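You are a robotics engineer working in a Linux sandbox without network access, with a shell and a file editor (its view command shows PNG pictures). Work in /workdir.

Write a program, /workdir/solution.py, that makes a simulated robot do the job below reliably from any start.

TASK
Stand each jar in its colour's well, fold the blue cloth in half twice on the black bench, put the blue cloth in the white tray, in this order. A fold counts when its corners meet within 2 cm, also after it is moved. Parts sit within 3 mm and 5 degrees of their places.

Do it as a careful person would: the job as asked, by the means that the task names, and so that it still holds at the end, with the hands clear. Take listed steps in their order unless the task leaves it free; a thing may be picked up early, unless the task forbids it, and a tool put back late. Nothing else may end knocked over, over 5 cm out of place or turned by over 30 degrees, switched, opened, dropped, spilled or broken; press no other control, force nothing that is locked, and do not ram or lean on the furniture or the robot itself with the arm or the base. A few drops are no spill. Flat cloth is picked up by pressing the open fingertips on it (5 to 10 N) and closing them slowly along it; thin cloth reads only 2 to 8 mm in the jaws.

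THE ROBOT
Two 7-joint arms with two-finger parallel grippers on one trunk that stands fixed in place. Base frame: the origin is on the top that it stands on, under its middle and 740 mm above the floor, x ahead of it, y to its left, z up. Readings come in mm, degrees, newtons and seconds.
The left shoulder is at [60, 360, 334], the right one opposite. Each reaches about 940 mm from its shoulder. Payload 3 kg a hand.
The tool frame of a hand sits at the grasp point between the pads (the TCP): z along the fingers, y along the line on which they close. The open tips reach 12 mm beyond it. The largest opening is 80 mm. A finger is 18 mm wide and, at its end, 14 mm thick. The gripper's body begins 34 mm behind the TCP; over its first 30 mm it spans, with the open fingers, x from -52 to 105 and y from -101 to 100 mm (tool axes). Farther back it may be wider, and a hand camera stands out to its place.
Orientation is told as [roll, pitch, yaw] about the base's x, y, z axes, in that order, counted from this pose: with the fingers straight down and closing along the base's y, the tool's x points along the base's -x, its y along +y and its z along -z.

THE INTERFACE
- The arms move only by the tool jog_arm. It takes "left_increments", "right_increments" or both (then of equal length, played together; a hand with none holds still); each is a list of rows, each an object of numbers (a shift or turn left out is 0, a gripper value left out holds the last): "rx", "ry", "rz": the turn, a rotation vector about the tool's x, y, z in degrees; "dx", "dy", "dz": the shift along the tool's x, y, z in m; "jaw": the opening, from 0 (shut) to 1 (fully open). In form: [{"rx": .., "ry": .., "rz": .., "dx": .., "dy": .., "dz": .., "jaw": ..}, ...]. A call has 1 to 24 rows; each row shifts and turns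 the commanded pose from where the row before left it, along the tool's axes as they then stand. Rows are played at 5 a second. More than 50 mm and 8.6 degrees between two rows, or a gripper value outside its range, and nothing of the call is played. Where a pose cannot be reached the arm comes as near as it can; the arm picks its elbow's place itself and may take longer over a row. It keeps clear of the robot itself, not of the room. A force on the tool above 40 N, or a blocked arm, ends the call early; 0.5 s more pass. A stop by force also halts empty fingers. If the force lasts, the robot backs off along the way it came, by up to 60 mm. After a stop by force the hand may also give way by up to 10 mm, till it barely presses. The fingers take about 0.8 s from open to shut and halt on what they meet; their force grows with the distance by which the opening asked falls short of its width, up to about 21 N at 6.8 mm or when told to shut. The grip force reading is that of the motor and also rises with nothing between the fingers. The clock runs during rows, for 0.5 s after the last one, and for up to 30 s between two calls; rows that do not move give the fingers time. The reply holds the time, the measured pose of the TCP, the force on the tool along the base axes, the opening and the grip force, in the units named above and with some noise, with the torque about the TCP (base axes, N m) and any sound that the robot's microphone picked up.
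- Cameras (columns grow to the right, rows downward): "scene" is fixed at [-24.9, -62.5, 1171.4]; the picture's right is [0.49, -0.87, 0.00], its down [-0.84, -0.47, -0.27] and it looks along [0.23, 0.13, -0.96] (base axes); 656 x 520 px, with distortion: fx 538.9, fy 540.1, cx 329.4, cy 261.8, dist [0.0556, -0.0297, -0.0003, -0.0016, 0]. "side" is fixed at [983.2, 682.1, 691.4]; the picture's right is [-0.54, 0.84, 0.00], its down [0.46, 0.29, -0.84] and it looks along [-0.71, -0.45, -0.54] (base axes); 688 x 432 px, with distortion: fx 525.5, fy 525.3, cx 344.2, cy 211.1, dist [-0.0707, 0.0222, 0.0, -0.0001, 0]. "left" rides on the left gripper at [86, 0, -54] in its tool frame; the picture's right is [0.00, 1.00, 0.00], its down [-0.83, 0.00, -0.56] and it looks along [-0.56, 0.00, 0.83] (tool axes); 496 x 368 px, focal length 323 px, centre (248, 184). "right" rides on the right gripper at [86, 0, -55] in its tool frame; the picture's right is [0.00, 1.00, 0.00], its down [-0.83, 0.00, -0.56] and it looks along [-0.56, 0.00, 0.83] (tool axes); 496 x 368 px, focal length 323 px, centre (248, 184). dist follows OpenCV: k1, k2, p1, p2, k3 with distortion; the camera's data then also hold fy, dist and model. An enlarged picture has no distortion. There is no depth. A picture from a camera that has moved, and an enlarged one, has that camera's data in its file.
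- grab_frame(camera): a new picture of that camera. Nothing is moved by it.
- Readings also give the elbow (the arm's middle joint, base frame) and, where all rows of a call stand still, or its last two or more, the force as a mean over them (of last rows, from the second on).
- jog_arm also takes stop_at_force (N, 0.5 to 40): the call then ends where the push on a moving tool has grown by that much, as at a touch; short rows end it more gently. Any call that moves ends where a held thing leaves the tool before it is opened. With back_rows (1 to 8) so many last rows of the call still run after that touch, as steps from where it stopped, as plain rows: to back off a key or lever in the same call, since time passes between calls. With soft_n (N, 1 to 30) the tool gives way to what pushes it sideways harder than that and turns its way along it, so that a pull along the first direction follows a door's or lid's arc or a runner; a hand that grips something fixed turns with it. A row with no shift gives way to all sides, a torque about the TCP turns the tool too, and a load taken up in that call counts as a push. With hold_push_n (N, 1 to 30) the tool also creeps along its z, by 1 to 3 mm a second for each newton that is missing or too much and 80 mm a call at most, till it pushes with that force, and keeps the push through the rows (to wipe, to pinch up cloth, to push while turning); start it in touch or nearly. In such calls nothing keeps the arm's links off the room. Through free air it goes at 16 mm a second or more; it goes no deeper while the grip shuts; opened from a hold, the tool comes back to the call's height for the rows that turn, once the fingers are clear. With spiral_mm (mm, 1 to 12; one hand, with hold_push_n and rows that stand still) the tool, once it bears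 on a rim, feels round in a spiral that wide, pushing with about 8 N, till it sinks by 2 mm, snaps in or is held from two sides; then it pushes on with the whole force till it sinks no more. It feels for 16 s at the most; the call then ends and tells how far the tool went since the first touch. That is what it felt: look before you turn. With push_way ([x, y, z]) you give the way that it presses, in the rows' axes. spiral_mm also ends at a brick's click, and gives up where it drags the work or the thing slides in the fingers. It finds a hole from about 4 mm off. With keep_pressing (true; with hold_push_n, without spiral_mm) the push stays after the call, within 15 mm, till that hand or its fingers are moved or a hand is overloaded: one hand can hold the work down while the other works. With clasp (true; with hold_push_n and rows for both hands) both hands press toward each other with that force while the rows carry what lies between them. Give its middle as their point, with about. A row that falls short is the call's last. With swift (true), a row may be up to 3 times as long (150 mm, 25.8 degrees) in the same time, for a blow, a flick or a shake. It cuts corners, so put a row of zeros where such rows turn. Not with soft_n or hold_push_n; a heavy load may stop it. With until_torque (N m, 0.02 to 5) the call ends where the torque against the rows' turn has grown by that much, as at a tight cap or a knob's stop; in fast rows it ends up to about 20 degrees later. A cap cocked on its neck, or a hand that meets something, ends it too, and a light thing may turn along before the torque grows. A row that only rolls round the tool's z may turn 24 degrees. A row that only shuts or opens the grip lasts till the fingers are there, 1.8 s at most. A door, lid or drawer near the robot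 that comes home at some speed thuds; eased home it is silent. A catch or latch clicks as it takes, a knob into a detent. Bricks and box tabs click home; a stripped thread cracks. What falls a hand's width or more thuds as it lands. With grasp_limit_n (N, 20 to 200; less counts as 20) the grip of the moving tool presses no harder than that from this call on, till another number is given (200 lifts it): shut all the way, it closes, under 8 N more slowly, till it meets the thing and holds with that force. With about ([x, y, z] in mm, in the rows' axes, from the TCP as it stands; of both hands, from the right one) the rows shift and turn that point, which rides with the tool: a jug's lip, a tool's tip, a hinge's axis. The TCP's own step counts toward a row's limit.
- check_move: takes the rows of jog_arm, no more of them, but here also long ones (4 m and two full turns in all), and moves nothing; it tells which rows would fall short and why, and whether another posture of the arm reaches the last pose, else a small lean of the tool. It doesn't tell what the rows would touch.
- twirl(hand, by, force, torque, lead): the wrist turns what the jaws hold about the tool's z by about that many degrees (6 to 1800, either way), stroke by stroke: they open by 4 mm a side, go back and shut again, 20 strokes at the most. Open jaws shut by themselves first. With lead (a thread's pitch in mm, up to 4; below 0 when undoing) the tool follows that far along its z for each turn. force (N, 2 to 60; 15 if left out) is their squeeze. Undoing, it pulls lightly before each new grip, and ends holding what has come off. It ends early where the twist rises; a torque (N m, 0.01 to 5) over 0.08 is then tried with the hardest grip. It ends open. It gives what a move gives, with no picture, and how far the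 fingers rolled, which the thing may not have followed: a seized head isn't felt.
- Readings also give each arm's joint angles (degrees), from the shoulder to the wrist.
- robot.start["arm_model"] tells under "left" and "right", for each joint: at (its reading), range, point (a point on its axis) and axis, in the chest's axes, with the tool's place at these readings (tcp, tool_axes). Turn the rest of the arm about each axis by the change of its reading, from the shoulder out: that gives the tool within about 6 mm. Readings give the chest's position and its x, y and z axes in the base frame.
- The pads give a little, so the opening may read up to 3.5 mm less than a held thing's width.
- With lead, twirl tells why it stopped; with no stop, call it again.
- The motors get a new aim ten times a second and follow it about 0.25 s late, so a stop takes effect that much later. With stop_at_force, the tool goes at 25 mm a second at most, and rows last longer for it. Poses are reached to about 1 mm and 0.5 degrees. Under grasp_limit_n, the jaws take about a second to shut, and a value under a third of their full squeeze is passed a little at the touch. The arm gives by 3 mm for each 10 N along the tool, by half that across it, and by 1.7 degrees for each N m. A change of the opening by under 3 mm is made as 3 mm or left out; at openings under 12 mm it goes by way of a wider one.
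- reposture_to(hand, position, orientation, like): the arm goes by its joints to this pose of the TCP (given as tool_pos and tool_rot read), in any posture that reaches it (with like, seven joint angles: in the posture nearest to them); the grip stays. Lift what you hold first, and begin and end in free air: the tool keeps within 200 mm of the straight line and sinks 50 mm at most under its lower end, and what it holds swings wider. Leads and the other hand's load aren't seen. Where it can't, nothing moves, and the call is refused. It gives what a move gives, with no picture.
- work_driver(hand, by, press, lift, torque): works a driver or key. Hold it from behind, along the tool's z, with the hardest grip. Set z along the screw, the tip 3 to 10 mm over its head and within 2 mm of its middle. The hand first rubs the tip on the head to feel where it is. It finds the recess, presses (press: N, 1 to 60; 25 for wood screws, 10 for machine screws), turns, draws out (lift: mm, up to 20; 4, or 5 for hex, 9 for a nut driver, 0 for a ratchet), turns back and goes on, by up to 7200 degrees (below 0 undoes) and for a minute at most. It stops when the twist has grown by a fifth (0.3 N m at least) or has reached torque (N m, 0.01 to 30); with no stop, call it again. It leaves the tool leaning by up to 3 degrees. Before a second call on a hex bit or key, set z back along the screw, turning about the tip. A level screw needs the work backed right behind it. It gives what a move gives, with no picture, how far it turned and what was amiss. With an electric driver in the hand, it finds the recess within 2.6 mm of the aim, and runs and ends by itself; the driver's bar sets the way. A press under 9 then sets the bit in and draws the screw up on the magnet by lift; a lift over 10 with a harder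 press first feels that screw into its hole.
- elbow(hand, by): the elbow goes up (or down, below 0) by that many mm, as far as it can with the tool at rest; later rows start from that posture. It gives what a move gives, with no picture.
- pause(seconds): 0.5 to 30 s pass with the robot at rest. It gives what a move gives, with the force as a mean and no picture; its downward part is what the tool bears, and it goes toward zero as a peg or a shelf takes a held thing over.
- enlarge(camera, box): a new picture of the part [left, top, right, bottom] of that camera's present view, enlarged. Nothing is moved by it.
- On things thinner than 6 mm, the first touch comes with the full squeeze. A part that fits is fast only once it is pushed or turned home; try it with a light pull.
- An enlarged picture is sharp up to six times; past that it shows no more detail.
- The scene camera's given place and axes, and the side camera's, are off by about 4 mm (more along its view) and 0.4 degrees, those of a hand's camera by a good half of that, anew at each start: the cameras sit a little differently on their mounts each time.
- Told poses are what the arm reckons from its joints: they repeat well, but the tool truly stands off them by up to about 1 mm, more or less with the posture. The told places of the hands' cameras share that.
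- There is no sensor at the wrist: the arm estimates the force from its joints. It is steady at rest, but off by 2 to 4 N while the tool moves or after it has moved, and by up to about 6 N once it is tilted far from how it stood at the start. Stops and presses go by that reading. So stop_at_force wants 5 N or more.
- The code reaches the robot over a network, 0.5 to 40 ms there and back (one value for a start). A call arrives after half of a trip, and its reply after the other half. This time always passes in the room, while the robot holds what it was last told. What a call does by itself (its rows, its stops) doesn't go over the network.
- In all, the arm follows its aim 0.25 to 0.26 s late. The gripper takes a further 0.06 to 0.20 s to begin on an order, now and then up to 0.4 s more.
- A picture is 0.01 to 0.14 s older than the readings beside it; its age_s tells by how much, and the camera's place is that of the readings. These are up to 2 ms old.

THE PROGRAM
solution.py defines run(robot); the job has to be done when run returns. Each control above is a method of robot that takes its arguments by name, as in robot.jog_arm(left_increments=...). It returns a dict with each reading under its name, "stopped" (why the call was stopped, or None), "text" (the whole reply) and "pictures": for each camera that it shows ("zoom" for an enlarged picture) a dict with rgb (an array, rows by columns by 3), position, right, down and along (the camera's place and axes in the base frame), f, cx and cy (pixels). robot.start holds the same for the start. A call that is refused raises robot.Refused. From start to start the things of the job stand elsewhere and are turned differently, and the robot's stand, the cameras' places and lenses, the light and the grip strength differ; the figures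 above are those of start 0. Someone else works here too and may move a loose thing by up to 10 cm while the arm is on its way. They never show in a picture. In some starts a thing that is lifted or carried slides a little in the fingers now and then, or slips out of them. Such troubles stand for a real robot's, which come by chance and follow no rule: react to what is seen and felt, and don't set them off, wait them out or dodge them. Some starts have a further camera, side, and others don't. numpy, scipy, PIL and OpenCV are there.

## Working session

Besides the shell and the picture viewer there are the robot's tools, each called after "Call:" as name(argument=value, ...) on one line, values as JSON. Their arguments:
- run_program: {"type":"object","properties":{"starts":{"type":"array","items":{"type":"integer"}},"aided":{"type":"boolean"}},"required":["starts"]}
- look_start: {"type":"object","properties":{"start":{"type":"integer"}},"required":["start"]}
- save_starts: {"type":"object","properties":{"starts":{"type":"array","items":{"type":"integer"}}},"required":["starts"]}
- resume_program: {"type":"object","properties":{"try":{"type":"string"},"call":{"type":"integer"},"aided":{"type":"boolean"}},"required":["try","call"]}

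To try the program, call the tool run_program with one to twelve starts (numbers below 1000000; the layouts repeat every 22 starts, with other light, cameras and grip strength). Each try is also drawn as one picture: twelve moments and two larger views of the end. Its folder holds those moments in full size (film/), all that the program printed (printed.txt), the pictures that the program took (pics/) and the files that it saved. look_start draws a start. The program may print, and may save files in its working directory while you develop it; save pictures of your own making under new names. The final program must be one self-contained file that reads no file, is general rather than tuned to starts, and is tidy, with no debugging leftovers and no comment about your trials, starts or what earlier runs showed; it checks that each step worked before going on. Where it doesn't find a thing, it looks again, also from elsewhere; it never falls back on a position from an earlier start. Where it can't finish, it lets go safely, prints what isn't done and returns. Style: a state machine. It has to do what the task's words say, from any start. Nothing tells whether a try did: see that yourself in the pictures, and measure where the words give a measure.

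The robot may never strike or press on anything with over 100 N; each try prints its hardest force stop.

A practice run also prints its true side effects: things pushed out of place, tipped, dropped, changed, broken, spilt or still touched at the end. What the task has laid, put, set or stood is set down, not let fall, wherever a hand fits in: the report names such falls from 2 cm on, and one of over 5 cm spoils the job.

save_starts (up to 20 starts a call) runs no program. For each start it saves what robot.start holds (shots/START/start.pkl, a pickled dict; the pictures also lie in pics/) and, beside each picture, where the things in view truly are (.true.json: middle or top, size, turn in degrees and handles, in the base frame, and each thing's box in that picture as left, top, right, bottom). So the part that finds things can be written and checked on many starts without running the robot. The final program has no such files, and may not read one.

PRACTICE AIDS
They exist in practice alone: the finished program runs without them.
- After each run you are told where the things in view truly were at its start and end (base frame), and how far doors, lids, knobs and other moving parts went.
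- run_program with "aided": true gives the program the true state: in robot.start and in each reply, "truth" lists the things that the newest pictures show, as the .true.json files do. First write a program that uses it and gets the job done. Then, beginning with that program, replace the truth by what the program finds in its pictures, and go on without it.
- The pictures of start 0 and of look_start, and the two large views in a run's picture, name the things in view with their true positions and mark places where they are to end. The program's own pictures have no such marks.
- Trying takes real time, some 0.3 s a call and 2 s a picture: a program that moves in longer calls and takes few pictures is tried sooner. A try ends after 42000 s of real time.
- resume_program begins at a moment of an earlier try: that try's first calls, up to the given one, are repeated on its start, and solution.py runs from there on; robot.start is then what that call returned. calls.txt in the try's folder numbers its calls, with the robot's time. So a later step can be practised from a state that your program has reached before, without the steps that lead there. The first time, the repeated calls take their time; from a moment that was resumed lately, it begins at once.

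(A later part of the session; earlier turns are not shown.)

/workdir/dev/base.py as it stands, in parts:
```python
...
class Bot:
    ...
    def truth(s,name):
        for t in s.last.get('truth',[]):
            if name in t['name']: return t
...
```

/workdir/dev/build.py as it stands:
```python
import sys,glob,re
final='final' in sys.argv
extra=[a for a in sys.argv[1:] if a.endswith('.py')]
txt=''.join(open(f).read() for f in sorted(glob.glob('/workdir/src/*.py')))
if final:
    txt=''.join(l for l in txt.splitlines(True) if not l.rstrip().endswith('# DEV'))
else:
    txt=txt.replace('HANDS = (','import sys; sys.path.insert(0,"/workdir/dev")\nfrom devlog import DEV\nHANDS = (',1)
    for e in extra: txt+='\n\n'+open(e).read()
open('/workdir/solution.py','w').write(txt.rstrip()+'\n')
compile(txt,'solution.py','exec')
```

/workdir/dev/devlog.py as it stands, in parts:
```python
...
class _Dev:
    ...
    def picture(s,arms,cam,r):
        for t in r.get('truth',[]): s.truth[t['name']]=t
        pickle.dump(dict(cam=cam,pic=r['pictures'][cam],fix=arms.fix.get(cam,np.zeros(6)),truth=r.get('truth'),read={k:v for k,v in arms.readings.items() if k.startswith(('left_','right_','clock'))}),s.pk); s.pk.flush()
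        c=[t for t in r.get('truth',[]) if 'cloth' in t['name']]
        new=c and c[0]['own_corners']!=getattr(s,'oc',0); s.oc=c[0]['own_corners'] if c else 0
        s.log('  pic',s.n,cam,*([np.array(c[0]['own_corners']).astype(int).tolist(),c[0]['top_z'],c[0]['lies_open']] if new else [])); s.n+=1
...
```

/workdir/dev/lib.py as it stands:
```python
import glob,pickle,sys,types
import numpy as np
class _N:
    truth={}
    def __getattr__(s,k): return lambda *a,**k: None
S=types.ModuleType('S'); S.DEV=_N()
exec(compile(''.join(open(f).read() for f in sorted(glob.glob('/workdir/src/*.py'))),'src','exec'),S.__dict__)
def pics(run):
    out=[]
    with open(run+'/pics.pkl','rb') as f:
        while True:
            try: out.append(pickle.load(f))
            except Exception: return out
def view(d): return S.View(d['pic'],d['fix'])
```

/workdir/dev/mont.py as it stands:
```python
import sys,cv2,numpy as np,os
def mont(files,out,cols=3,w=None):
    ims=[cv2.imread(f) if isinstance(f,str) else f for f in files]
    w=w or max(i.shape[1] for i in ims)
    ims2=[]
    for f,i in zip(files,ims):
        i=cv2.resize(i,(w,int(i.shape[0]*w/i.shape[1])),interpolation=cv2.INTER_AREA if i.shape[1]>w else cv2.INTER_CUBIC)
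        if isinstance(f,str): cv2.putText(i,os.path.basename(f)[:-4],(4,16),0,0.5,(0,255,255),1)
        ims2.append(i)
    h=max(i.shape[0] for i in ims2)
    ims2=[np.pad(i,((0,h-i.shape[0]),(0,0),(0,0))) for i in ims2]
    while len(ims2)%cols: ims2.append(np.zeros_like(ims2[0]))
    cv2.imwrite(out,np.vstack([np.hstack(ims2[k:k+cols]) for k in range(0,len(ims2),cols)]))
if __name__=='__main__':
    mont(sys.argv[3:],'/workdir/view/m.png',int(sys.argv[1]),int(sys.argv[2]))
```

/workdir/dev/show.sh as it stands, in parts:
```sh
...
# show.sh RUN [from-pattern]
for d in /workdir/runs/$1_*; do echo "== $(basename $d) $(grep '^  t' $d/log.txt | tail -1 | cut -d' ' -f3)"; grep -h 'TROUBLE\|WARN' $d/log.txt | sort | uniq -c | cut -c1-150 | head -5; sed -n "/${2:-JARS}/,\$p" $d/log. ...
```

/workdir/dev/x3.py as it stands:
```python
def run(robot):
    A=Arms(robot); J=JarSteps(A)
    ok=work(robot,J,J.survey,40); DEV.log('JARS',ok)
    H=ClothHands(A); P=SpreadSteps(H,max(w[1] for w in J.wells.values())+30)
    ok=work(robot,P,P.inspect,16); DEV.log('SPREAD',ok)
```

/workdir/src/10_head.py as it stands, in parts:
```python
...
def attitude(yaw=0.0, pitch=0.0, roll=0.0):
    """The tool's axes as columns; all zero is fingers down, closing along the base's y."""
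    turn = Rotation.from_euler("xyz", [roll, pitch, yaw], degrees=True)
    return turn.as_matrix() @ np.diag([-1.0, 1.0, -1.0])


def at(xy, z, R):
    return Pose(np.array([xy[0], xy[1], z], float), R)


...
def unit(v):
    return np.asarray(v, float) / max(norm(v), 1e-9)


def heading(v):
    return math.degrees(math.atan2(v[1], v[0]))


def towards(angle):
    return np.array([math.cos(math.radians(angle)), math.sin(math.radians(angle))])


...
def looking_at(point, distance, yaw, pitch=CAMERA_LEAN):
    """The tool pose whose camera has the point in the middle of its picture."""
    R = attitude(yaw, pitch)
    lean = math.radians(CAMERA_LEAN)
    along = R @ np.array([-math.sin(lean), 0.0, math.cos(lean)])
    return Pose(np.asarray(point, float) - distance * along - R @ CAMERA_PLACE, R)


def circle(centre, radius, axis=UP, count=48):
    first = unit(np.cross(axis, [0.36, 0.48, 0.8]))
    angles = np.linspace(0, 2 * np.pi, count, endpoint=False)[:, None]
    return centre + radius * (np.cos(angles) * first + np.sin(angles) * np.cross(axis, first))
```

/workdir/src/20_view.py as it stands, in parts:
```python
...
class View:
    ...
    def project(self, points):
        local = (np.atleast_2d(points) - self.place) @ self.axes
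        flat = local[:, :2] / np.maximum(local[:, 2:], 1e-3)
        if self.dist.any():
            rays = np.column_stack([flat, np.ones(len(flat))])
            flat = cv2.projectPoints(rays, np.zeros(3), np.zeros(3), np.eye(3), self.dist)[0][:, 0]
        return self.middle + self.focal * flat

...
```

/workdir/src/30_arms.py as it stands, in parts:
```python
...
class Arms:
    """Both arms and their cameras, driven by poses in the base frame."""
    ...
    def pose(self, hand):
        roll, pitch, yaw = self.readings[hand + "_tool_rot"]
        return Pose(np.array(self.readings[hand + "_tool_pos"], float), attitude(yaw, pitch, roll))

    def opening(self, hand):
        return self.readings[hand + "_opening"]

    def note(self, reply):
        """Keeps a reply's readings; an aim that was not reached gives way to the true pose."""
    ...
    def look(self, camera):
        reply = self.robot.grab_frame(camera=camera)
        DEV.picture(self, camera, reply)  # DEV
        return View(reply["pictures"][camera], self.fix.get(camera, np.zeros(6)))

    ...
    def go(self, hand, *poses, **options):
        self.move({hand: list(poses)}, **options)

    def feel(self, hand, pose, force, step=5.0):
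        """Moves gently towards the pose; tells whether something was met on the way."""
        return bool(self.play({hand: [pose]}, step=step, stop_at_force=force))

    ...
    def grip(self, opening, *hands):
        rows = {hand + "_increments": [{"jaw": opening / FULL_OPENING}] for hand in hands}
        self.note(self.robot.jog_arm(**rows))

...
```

```bash
cd /workdir/dev; cat > tops.py <<'E'
from lib import *
from mont import mont
import cv2,re
def rect(v,x0=120,x1=600,y0=-330,y1=400,s=1.0,z=2):
    X,Y=np.meshgrid(np.arange(x0,x1,s),np.arange(y0,y1,s),indexing='ij')
    px=v.project(np.column_stack([X.ravel(),Y.ravel(),np.full(X.size,z)])).astype(np.float32).reshape(*X.shape,2)
    return cv2.remap(cv2.cvtColor(v.rgb,cv2.COLOR_RGB2BGR),px[...,0],px[...,1],cv2.INTER_CUBIC)
def tops(run):
    log=open(run+'/log.txt').read().split('\n'); P=pics(run); out=[]
    on=False
    for l in log:
        m=re.match(r'  pic (\d+)',l)
        if m: k=int(m[1])
        if l.startswith('shape'):
            d=P[k]; im=rect(view(d)); im=cv2.convertScaleAbs(im,alpha=1.25)
            c=[t for t in d['truth'] or [] if 'cloth' in t['name']]
            if c:
                for i,p in enumerate(c[0]['own_corners']): cv2.circle(im,(int(p[1]+330),int(p[0]-120)),6,[(0,0,255),(0,255,255),(0,255,0),(255,0,255)][i],-1)
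            cv2.putText(im,run.split('start')[-1]+':%d'%k,(5,470),0,1.2,(0,255,255),2); out.append(im)
        if l.startswith('pinched') and out:
            for x,y,a,o in re.findall(r'array\(\[ *([-\d.]+), *([-\d.]+)\]\), (-?\d+), ([\d.]+)',l):
                p=np.array([float(y)+330,float(x)-120]); d=S.towards(float(a))[::-1]*26
                cv2.line(out[-1],tuple((p-d).astype(int)),tuple((p+d).astype(int)),(255,255,255),3); cv2.putText(out[-1],o,tuple((p+[10,-25]).astype(int)),0,0.9,(255,255,255),2)
    return out
if __name__=='__main__':
    rows=[tops(r) for a in sys.argv[3:] for r in sorted(glob.glob('/workdir/runs/'+a))]
    n=int(sys.argv[1]); ims=[]
    for r in rows: ims+=r+[np.zeros_like(r[0])]*(-len(r)%n)
    mont(ims,'/workdir/view/m.png',n,int(sys.argv[2]))
E
python3 tops.py 4 480 009_start0 009_start1 009_start10; grep -h -B3 'pinched.*\(39.8\|31.1\|32.6\)' ../runs/009_*/log.txt | sed 's/q\[[^]]*\]//g' | cut -c1-260
```

```text
STATE lift_by_edge
  t131.1 (14s) L [488,-42,28][0,0,-160] F[0,0,5] o47.7  R [400,-263,27][0,0,59] F[-1,1,-2] o48.0  
  t133.3 (19s) L [487,-42,25][0,0,-159] F[0,0,0] o39.8  R [400,-263,15][0,0,59] F[-2,0,-1] o44.0  stopped in row 8 (right hand): the force on the tool passed its limit at 40 N (the readings are from after the stop); the commanded pose is now the measured one
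pinched {'left': (array([487., -41.]), -69, 39.8), 'right': (array([ 401., -263.]), 149, 44.0)}
--
STATE lift_by_edge
  t232.4 (11s) L [332,212,26][0,0,-113] F[-1,1,1] o47.9  R [400,-32,27][0,0,159] F[0,0,0] o47.9  
  t235.3 (16s) L [332,212,14][0,0,-113] F[0,-1,4] o31.1  R [401,-32,14][0,0,159] F[0,0,2] o31.1  stopped in row 10 (left hand): the force on the tool passed its limit at 40 N (the readings are from after the stop); the commanded pose is now the measured one
pinched {'left': (array([332., 211.]), -23, 31.1), 'right': (array([400., -33.]), 249, 31.1)}
--
STATE lift_by_end_and_side
  t163.5 (16s) L [403,254,27][0,0,-90] F[2,-1,0] o47.5  R [493,-5,27][0,0,79] F[1,-1,0] o64.0  
  t166.2 (21s) L [403,254,12][0,0,-90] F[2,-1,3] o32.6  R [494,-4,16][0,0,79] F[0,0,0] o41.8  stopped in row 10 (left hand): the force on the tool passed its limit at 40 N (the readings are from after the stop); the commanded pose is now the measured one
pinched {'left': (array([403., 255.]), 0, 32.6), 'right': (array([491.,  -6.]), 169, 41.8)}
```

View /workdir/view/m.png

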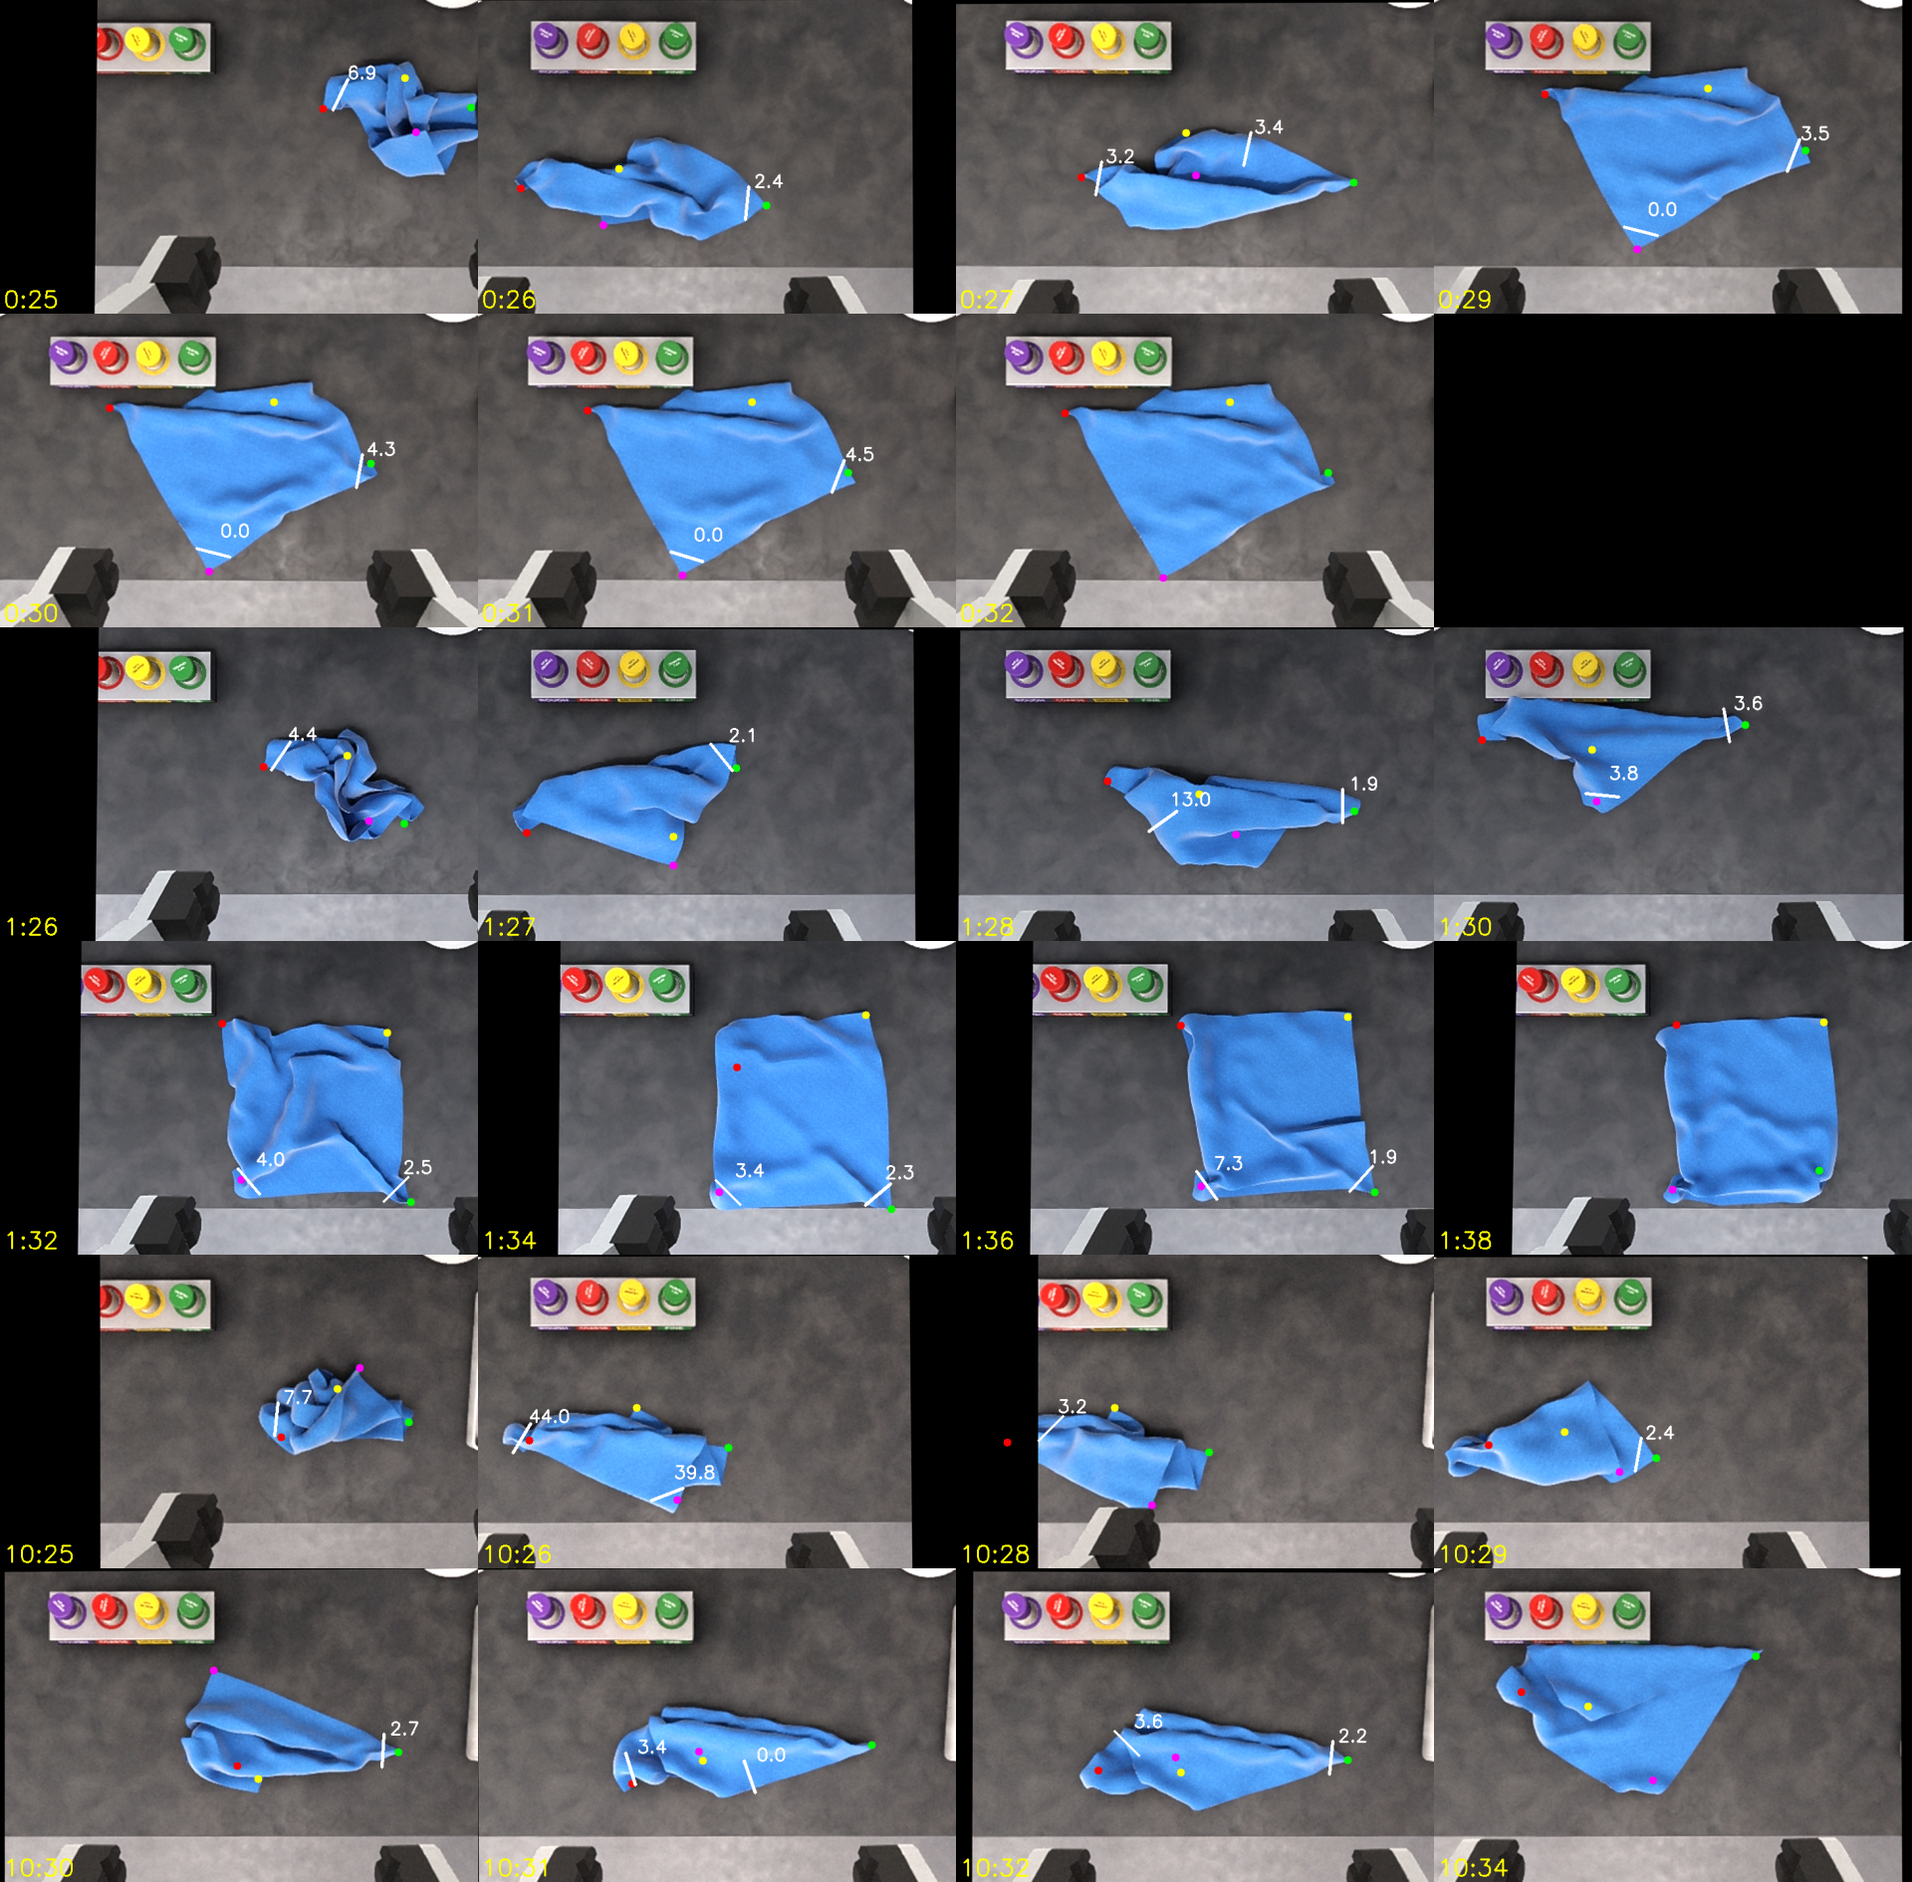

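```bash
cd /workdir/dev; grep -h -B1 'pinched' ../runs/009_start{0,6,5}/log.txt | grep '^  t' | sed 's/q\[[^]]*\]//g; s/\]\[[^]]*\]/]/g' | cut -c1-130; python3 tops.py 4 400 009_start5 009_start6 009_start7
```

```text
  t106.2 (56s) L [491,599,401] F[-1,2,0] o79.8  R [268,192,16] F[0,0,7] o6.9  
  t140.0 (71s) L [489,601,398] F[-2,1,0] o79.8  R [432,83,14] F[-2,2,6] o2.4  
  t168.4 (46s) L [348,113,15] F[-1,1,2] o3.4  R [394,-111,12] F[-1,0,0] o3.2  stopped in row 16 (right hand): the force on the too
  t199.0 (86s) L [358,217,15] F[1,1,7] o3.5  R [472,-13,14] F[0,0,7] o0.0  
  t221.6 (85s) L [361,218,14] F[-1,2,5] o4.3  R [486,-2,14] F[0,-1,7] o0.0  
  t244.7 (68s) L [369,219,14] F[0,-2,7] o4.5  R [490,-10,14] F[0,0,7] o0.0  
  t122.9 (33s) L [492,599,402] F[-1,0,0] o79.8  R [231,172,15] F[1,-1,7] o7.0  
  t156.0 (81s) L [488,600,400] F[0,0,0] o79.8  R [398,-261,14] F[0,0,3] o6.6  stopped in row 16 (right hand): the force on the too
  t189.1 (113s) L [362,-1,14] F[-2,0,8] o4.2  R [403,-238,14] F[-1,0,8] o5.2  
  t219.4 (40s) L [337,211,14] F[0,0,3] o0.0  R [394,-37,14] F[1,1,3] o0.0  
  t235.3 (16s) L [332,212,14] F[0,-1,4] o31.1  R [401,-32,14] F[0,0,2] o31.1  stopped in row 10 (left hand): the force on the tool
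  t268.6 (62s) L [330,213,14] F[-1,0,13] o0.3  R [399,-35,13] F[-1,-1,10] o3.1  
  t284.9 (24s) L [333,210,15] F[-1,1,2] o36.8  R [404,-37,14] F[0,-1,0] o36.4  stopped in row 9 (left hand): the force on the tool
  t99.7 (60s) L [490,598,401] F[1,0,1] o80.0  R [288,110,14] F[-2,-1,7] o4.9  
  t127.8 (25s) L [490,600,400] F[1,-1,1] o80.0  R [423,74,14] F[0,1,6] o2.3  
  t158.8 (80s) L [401,250,15] F[0,0,2] o0.0  R [480,-60,15] F[0,-1,0] o2.7  stopped in row 16 (left hand): the force on the tool p
  t175.2 (46s) L [406,233,14] F[1,0,2] o2.3  R [484,-77,14] F[0,0,7] o12.0  
  t204.8 (100s) L [273,150,15] F[2,-4,2] o2.7  R [379,-88,15] F[-3,6,7] o4.6  
  t245.6 (67s) L [493,599,399] F[1,0,1] o79.6  R [279,123,12] F[-1,-3,9] o3.0  
  t273.3 (41s) L [396,246,12] F[-1,1,8] o2.5  R [446,-67,17] F[0,-2,8] o7.8  
```

View /workdir/view/m.png

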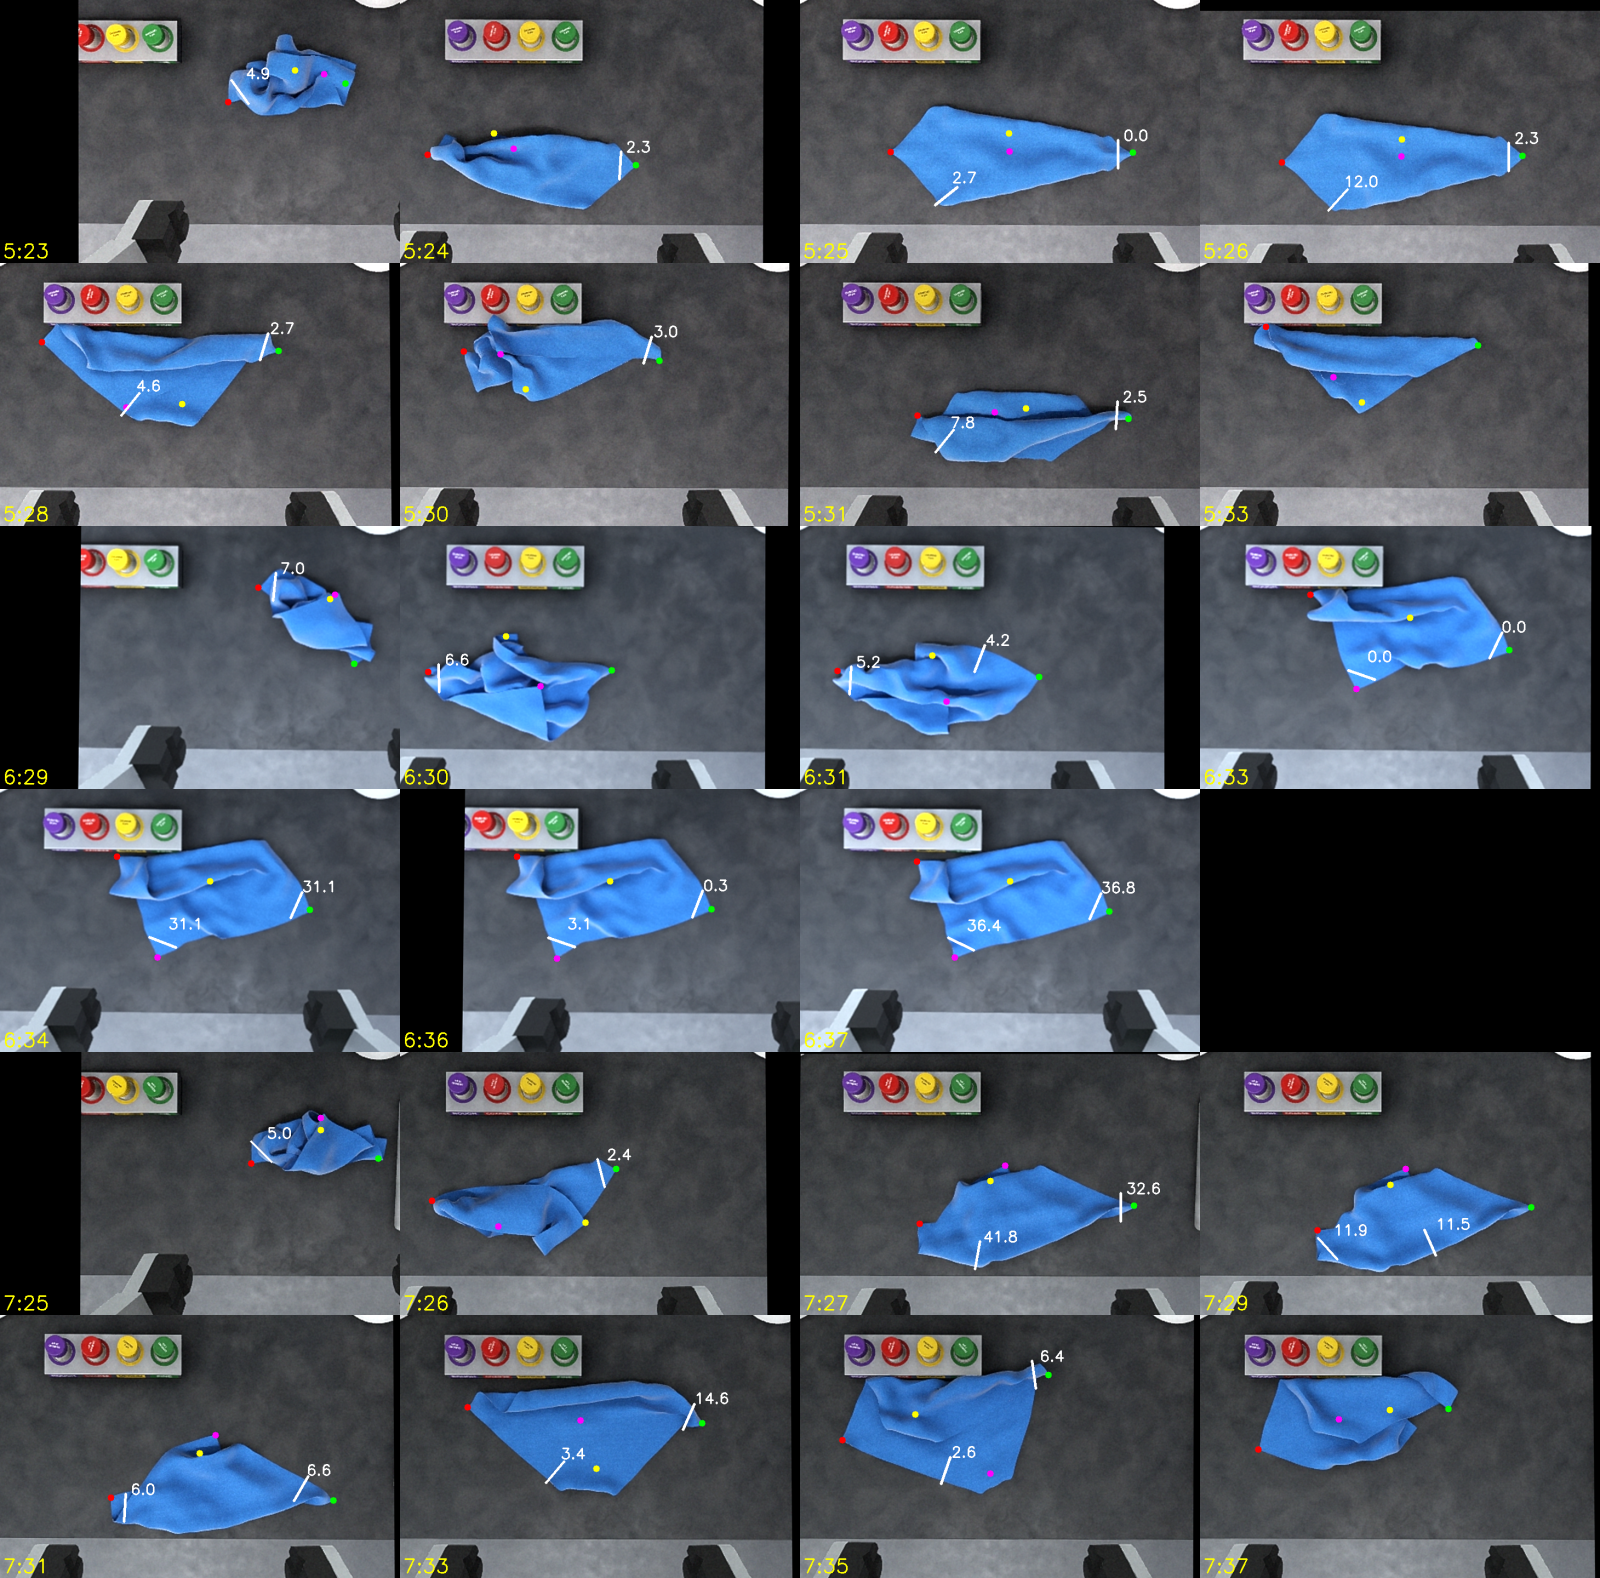

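```bash
cd /workdir; grep -n 'pic 29' -B1 runs/009_start0/log.txt | cut -c1-150; awk '$2>180 && $2<200' runs/009_start0/calls.txt; cat > dev/x4.py <<'E'
def close(A,hand,w,force,step,still=2,mode='fast'):
    rows=[{'dz':0.00002}]*still+[({'dz':0.00002} if mode=='fast' else {})|{'jaw':float(o)/80} for o in np.arange(w-step,12,-step)]+[{'jaw':0.},{}]
    for k in range(0,len(rows),24):
        A.note(A.robot.jog_arm(**{hand+'_increments':rows[k:k+24]},**({'hold_push_n':force} if force else {})))
def test(A,name,xy,across,w,force=7,step=4,mode='fast',pitch=0,z=None,film=False):
    hand='right'; yaw=(across+90-0)%180; R=attitude(yaw,pitch)
    A.go(hand,at(A.aim[hand].p,max(50,A.aim[hand].p[2]),A.aim[hand].R),at(xy,50,R),at(xy,20,R),opening=w)
    if z is None: A.feel(hand,at(xy,9,R),5,step=1.5)
    else: A.go(hand,at(xy,z,R),step=2)
    if film:
        for o in np.linspace(w,13,6)[1:]:
            A.look('left'); A.note(A.robot.jog_arm(right_increments=[{'dz':0.00002,'jaw':float(o)/80},{}],hold_push_n=force))
        A.look('left'); A.note(A.robot.jog_arm(right_increments=[{'jaw':0},{}],hold_push_n=force))
    else: close(A,hand,w,force,step,mode=mode)
    A.look('left')
    DEV.log('RESULT',name,A.opening(hand),A.pose(hand).p[2],A.readings['stopped'])
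    A.grip(w,hand)
def run(robot):
    A=Arms(robot); A.look('left')
    def D():
        oc=np.array(DEV.truth['blue cloth']['own_corners'])[:,:2]; return oc[3],unit(unit(oc[0]-oc[3])+unit(oc[2]-oc[3]))
    d,u=D()
    A.go('left',looking_at([*(d+u*40),0],230,-90,-20))
    test(A,'corner48 film',d+27*u,heading(u)+90,48,film=True)
    d,u=D(); test(A,'mid80 film',d+110*u,heading(u)+90,80,film=True)
    d,u=D(); test(A,'corner70 in25',d+25*u,heading(u)+90,70)
    d,u=D(); test(A,'corner80 in45',d+45*u,heading(u)+90,80)
E
python3 dev/build.py dev/x4.py
```

```text
174-  t182.9 (9s) L [431,-1,408][0,34,0] F[-2,0,0] o79.7 q[-1,13,41,94,14,102,41] R [489,-600,401][0,0,0] F[-1,0,2] o79.9 q[44,-30,-62,120,-27,76,-8] 
175:  pic 29 left [[264, -161, 13], [255, 88, 1], [350, 237, 1], [501, -20, 1]] 26.0 0.65
127 182.9 s jog_arm
128 182.9 s grab_frame
129 183.0 s check_move
130 188.5 s jog_arm
131 199.0 s jog_arm
```

```bash
cd /workdir; ls; ls src dev; wc -l src/*; cat dev/x4.py
```

```text
dev
pics
runs
shots
solution.py
src
start0
view
dev:
__pycache__
base.py
build.py
devlog.py
lib.py
mont.py
show.sh
t_cal.py
t_cal2.py
t_col.py
t_held.py
t_lid.py
t_lid2.py
tops.py
x1.py
x2.py
x3.py
x4.py

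src:
10_head.py
20_view.py
30_arms.py
40_jars.py
50_cloth.py
90_run.py
  111 src/10_head.py
  233 src/20_view.py
  154 src/30_arms.py
  252 src/40_jars.py
  220 src/50_cloth.py
   16 src/90_run.py
  986 total
def close(A,hand,w,force,step,still=2,mode='fast'):
    rows=[{'dz':0.00002}]*still+[({'dz':0.00002} if mode=='fast' else {})|{'jaw':float(o)/80} for o in np.arange(w-step,12,-step)]+[{'jaw':0.},{}]
    for k in range(0,len(rows),24):
        A.note(A.robot.jog_arm(**{hand+'_increments':rows[k:k+24]},**({'hold_push_n':force} if force else {})))
def test(A,name,xy,across,w,force=7,step=4,mode='fast',pitch=0,z=None,film=False):
    hand='right'; yaw=(across+90-0)%180; R=attitude(yaw,pitch)
    A.go(hand,at(A.aim[hand].p,max(50,A.aim[hand].p[2]),A.aim[hand].R),at(xy,50,R),at(xy,20,R),opening=w)
    if z is None: A.feel(hand,at(xy,9,R),5,step=1.5)
    else: A.go(hand,at(xy,z,R),step=2)
    if film:
        for o in np.linspace(w,13,6)[1:]:
            A.look('left'); A.note(A.robot.jog_arm(right_increments=[{'dz':0.00002,'jaw':float(o)/80},{}],hold_push_n=force))
        A.look('left'); A.note(A.robot.jog_arm(right_increments=[{'jaw':0},{}],hold_push_n=force))
    else: close(A,hand,w,force,step,mode=mode)
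    A.look('left')
    DEV.log('RESULT',name,A.opening(hand),A.pose(hand).p[2],A.readings['stopped'])
    A.grip(w,hand)
def run(robot):
    A=Arms(robot); A.look('left')
    def D():
        oc=np.array(DEV.truth['blue cloth']['own_corners'])[:,:2]; return oc[3],unit(unit(oc[0]-oc[3])+unit(oc[2]-oc[3]))
    d,u=D()
    A.go('left',looking_at([*(d+u*40),0],230,-90,-20))
    test(A,'corner48 film',d+27*u,heading(u)+90,48,film=True)
    d,u=D(); test(A,'mid80 film',d+110*u,heading(u)+90,80,film=True)
    d,u=D(); test(A,'corner70 in25',d+25*u,heading(u)+90,70)
    d,u=D(); test(A,'corner80 in45',d+45*u,heading(u)+90,80)
```

```bash
cd /workdir; cat src/10_head.py src/30_arms.py
```

```text
"""Stand the jars in their wells, fold the blue cloth twice and put it in the tray.

Lengths are mm, angles degrees, and places are in the robot's base frame, whose z = 0 is the
bench top. The job is a state machine (class Job): every state does one step, checks it and
names the state that follows.
"""
import itertools
import math
from collections import Counter, namedtuple

import cv2
import numpy as np
from scipy.optimize import least_squares
from scipy.spatial.transform import Rotation, Slerp

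HANDS = ("left", "right")
OTHER = {"left": "right", "right": "left"}
SIDE = {"left": 1.0, "right": -1.0}
EASY_YAW = {"left": -80.0, "right": 80.0}    # the middle of each wrist's range over the bench

FULL_OPENING = 80.0
TIP = 12.0                                   # how far the fingertips reach beyond the TCP
CAMERA_PLACE = np.array([86.0, 0.0, -54.0])  # of a hand's camera, in tool axes
CAMERA_LEAN = 34.0                           # the tool's pitch at which it looks straight down
UP = np.array([0.0, 0.0, 1.0])

HUES = {"green": 123.0, "yellow": 49.0, "red": 2.0, "purple": 271.0, "blue": 214.0}
JAR_COLOURS = ("green", "yellow", "red", "purple")
JAR_HEIGHT, LID_HEIGHT, LID_RADIUS, FOOT_RADIUS = 44.0, 10.0, 17.0, 14.7
HOLDER_TOP, WELL_FLOOR, RING_RADIUS = 24.0, 6.0, 24.0
JAR_GRIP_Z, TRAVEL_Z = 38.0, 130.0
CLOTH_SIDE, CLOTH_THICKNESS = 300.0, 1.9
WORK_MIDDLE = np.array([350.0, 150.0])


class Trouble(Exception):
    """A step did not go as meant; the state machine lets go and starts that part afresh."""


# ---------------------------------------------------------------- geometry

Pose = namedtuple("Pose", "p R")


def attitude(yaw=0.0, pitch=0.0, roll=0.0):
    """The tool's axes as columns; all zero is fingers down, closing along the base's y."""
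    turn = Rotation.from_euler("xyz", [roll, pitch, yaw], degrees=True)
    return turn.as_matrix() @ np.diag([-1.0, 1.0, -1.0])


def at(xy, z, R):
    return Pose(np.array([xy[0], xy[1], z], float), R)


def turned(R, yaw=0.0, lean=0.0):
    """The tool's axes turned about the vertical, then leant so that the fingers point to -x."""
    return Rotation.from_euler("zy", [yaw, lean], degrees=True).as_matrix() @ R


def shifted(pose, by):
    return Pose(pose.p + by, pose.R)


def norm(v):
    return float(np.linalg.norm(v))


def unit(v):
    return np.asarray(v, float) / max(norm(v), 1e-9)


def heading(v):
    return math.degrees(math.atan2(v[1], v[0]))


def towards(angle):
    return np.array([math.cos(math.radians(angle)), math.sin(math.radians(angle))])


def wrapped(angle):
    return (angle + 180.0) % 360.0 - 180.0


def angle_between(R, S):
    return math.degrees(Rotation.from_matrix(R.T @ S).magnitude())


def area(outline):
    return cv2.contourArea(np.float32(outline))


def gap_to_line(points, start, end):
    """How far each point is from the stretch between start and end."""
    share = np.clip((points - start) @ (end - start) / max(norm(end - start) ** 2, 1e-9), 0, 1)
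    return np.linalg.norm(points - start - share[:, None] * (end - start), axis=1)


def looking_at(point, distance, yaw, pitch=CAMERA_LEAN):
    """The tool pose whose camera has the point in the middle of its picture."""
    R = attitude(yaw, pitch)
    lean = math.radians(CAMERA_LEAN)
    along = R @ np.array([-math.sin(lean), 0.0, math.cos(lean)])
    return Pose(np.asarray(point, float) - distance * along - R @ CAMERA_PLACE, R)


def circle(centre, radius, axis=UP, count=48):
    first = unit(np.cross(axis, [0.36, 0.48, 0.8]))
    angles = np.linspace(0, 2 * np.pi, count, endpoint=False)[:, None]
    return centre + radius * (np.cos(angles) * first + np.sin(angles) * np.cross(axis, first))


# ---------------------------------------------------------------- moving

def increment(start, end):
    shift = start.R.T @ (end.p - start.p) / 1000.0
    turn = Rotation.from_matrix(start.R.T @ end.R).as_rotvec(degrees=True)
    return dict(zip(("dx", "dy", "dz", "rx", "ry", "rz"), map(float, (*shift, *turn))))


def yaw_of(hand, R):
    """The tool's yaw, counted within the range that this hand's wrist turns through."""
    return wrapped(heading(R[:, 1]) - 90 - EASY_YAW[hand]) + EASY_YAW[hand]


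def between(hand, start, end, count):
    """Evenly spaced poses up to `end`, turning the way that keeps the wrist in its range."""
    shares = np.arange(1, count + 1) / count
    first, last = yaw_of(hand, start.R), yaw_of(hand, end.R)
    leans = Slerp([0, 1], Rotation.from_matrix([turned(start.R, -first), turned(end.R, -last)]))
    return [Pose(start.p + share * (end.p - start.p), turned(lean, first + share * (last - first)))
            for share, lean in zip(shares, leans(shares).as_matrix())]


def rows_needed(hand, start, end, step):
    poses = [start] + between(hand, start, end, 8)
    turn = 8 * max(angle_between(a.R, b.R) for a, b in zip(poses, poses[1:]))
    return max(1, math.ceil(max(norm(end.p - start.p) / step, turn / 8.4) - 1e-6))


def wrist_room(hand, pose):
    """How far the wrist is outside the zone about the arm's foot in which the arm would fold
    up and swing its elbow back towards the wall."""
    fingers = pose.R[:, 2]
    flange = pose.p - 207 * fingers - [60, 360 * SIDE[hand], 0]
    out = unit(flange * [1, 1, 0])
    wrist = flange - 88 * unit(out - (out @ fingers) * fingers)
    return wrist @ out - np.interp(wrist[2], (230, 334, 450, 560), (185, 215, 230, 265))


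def eased(hand, pose):
    """The pose, with the fingers leant towards the arm's foot as far as the wrist needs."""
    axis = np.cross(UP, unit((pose.p - [60, 360 * SIDE[hand], 0]) * [1, 1, 0]))
    for lean in range(0, 61, 3):
        leant = Pose(pose.p, Rotation.from_rotvec(lean * axis, degrees=True).as_matrix() @ pose.R)
        if wrist_room(hand, leant) >= 0:
            break
    return leant


class Arms:
    """Both arms and their cameras, driven by poses in the base frame."""

    def __init__(self, robot):
        self.robot = robot
        self.readings = dict(robot.start)
        self.aim = {hand: self.pose(hand) for hand in HANDS}
        self.fix = {}

    def pose(self, hand):
        roll, pitch, yaw = self.readings[hand + "_tool_rot"]
        return Pose(np.array(self.readings[hand + "_tool_pos"], float), attitude(yaw, pitch, roll))

    def opening(self, hand):
        return self.readings[hand + "_opening"]

    def note(self, reply):
        """Keeps a reply's readings; an aim that was not reached gives way to the true pose."""
        self.readings.update(reply)
        for hand in HANDS:
            pose, aim = self.pose(hand), self.aim[hand]
            if norm(pose.p - aim.p) > 1.5 or angle_between(pose.R, aim.R) > 0.8:
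                self.aim[hand] = pose
        DEV.reply(self, reply)  # DEV
        return reply["stopped"]

    def look(self, camera):
        reply = self.robot.grab_frame(camera=camera)
        DEV.picture(self, camera, reply)  # DEV
        return View(reply["pictures"][camera], self.fix.get(camera, np.zeros(6)))

    def can_reach(self, ways):
        """Whether each hand in {hand: [poses]} can follow its way from where it is."""
        if any(wrist_room(hand, pose) < -5 for hand, way in ways.items() for pose in way):
            return False
        rows = {}
        for hand, way in ways.items():
            track = [self.aim[hand]]
            for pose in way:
                track += between(hand, track[-1], pose, 2)
            rows[hand + "_increments"] = [increment(a, b) for a, b in zip(track, track[1:])]
        reply = self.robot.check_move(**rows)
        DEV.log("   check", reply["text"][:150]) if "short" in reply["text"] else None  # DEV
        return not any("fall short" in key for key in reply)

    def play(self, ways, step=48.0, opening=None, **options):
        """Takes the hands together through their poses, at most `step` mm a row.
        Returns why the robot stopped early, or None."""
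        tracks = {hand: [self.aim[hand]] for hand in ways}
        for leg in zip(*ways.values()):
            ends = dict(zip(ways, leg))
            count = max(rows_needed(hand, tracks[hand][-1], end, step) for hand, end in ends.items())
            for hand, end in ends.items():
                tracks[hand] += between(hand, tracks[hand][-1], end, count)
        rows = {hand: [increment(a, b) for a, b in zip(track, track[1:])]
                for hand, track in tracks.items()}
        if opening is not None:
            for hand in rows:
                wanted = opening[hand] if isinstance(opening, dict) else opening
                rows[hand][0]["jaw"] = wanted / FULL_OPENING
        total = len(next(iter(rows.values())))
        for first in range(0, total, 24):
            last = min(first + 24, total)
            for hand in rows:
                self.aim[hand] = tracks[hand][last]
            call = {hand + "_increments": rows[hand][first:last] for hand in rows}
            stopped = self.note(self.robot.jog_arm(**call, **options))
            if stopped:
                return stopped
            if any(norm(self.pose(hand).p - tracks[hand][last].p) > 8 for hand in rows):
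                return "fell short"
        return None

    def move(self, ways, **options):
        stopped = self.play(ways, **options)
        if stopped:
            raise Trouble("a move ended early: %s" % stopped)

    def go(self, hand, *poses, **options):
        self.move({hand: list(poses)}, **options)

    def feel(self, hand, pose, force, step=5.0):
        """Moves gently towards the pose; tells whether something was met on the way."""
        return bool(self.play({hand: [pose]}, step=step, stop_at_force=force))

    def rise(self, z, *hands):
        """Takes these hands straight up, as far as they are below that height."""
        low = [hand for hand in hands if self.aim[hand].p[2] < z - 1]
        if low:
            self.move({hand: [at(self.aim[hand].p, z, self.aim[hand].R)] for hand in low})

    def grip(self, opening, *hands):
        rows = {hand + "_increments": [{"jaw": opening / FULL_OPENING}] for hand in hands}
        self.note(self.robot.jog_arm(**rows))

    def press_and_close(self, openings, force=7):
        """Presses the fingertips down and closes them slowly from these {hand: opening}."""
        rows = {hand + "_increments": [{"dz": 0.0002}] * 6
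                + [{"dz": 0.00002, "jaw": float(o) / FULL_OPENING} for o in np.linspace(opening, 13, 10)[1:]]
                + [{"jaw": 0.0}, {}] for hand, opening in openings.items()}
        self.note(self.robot.jog_arm(**rows, hold_push_n=force))

    def wait(self, seconds):
        self.note(self.robot.pause(seconds=seconds))
```

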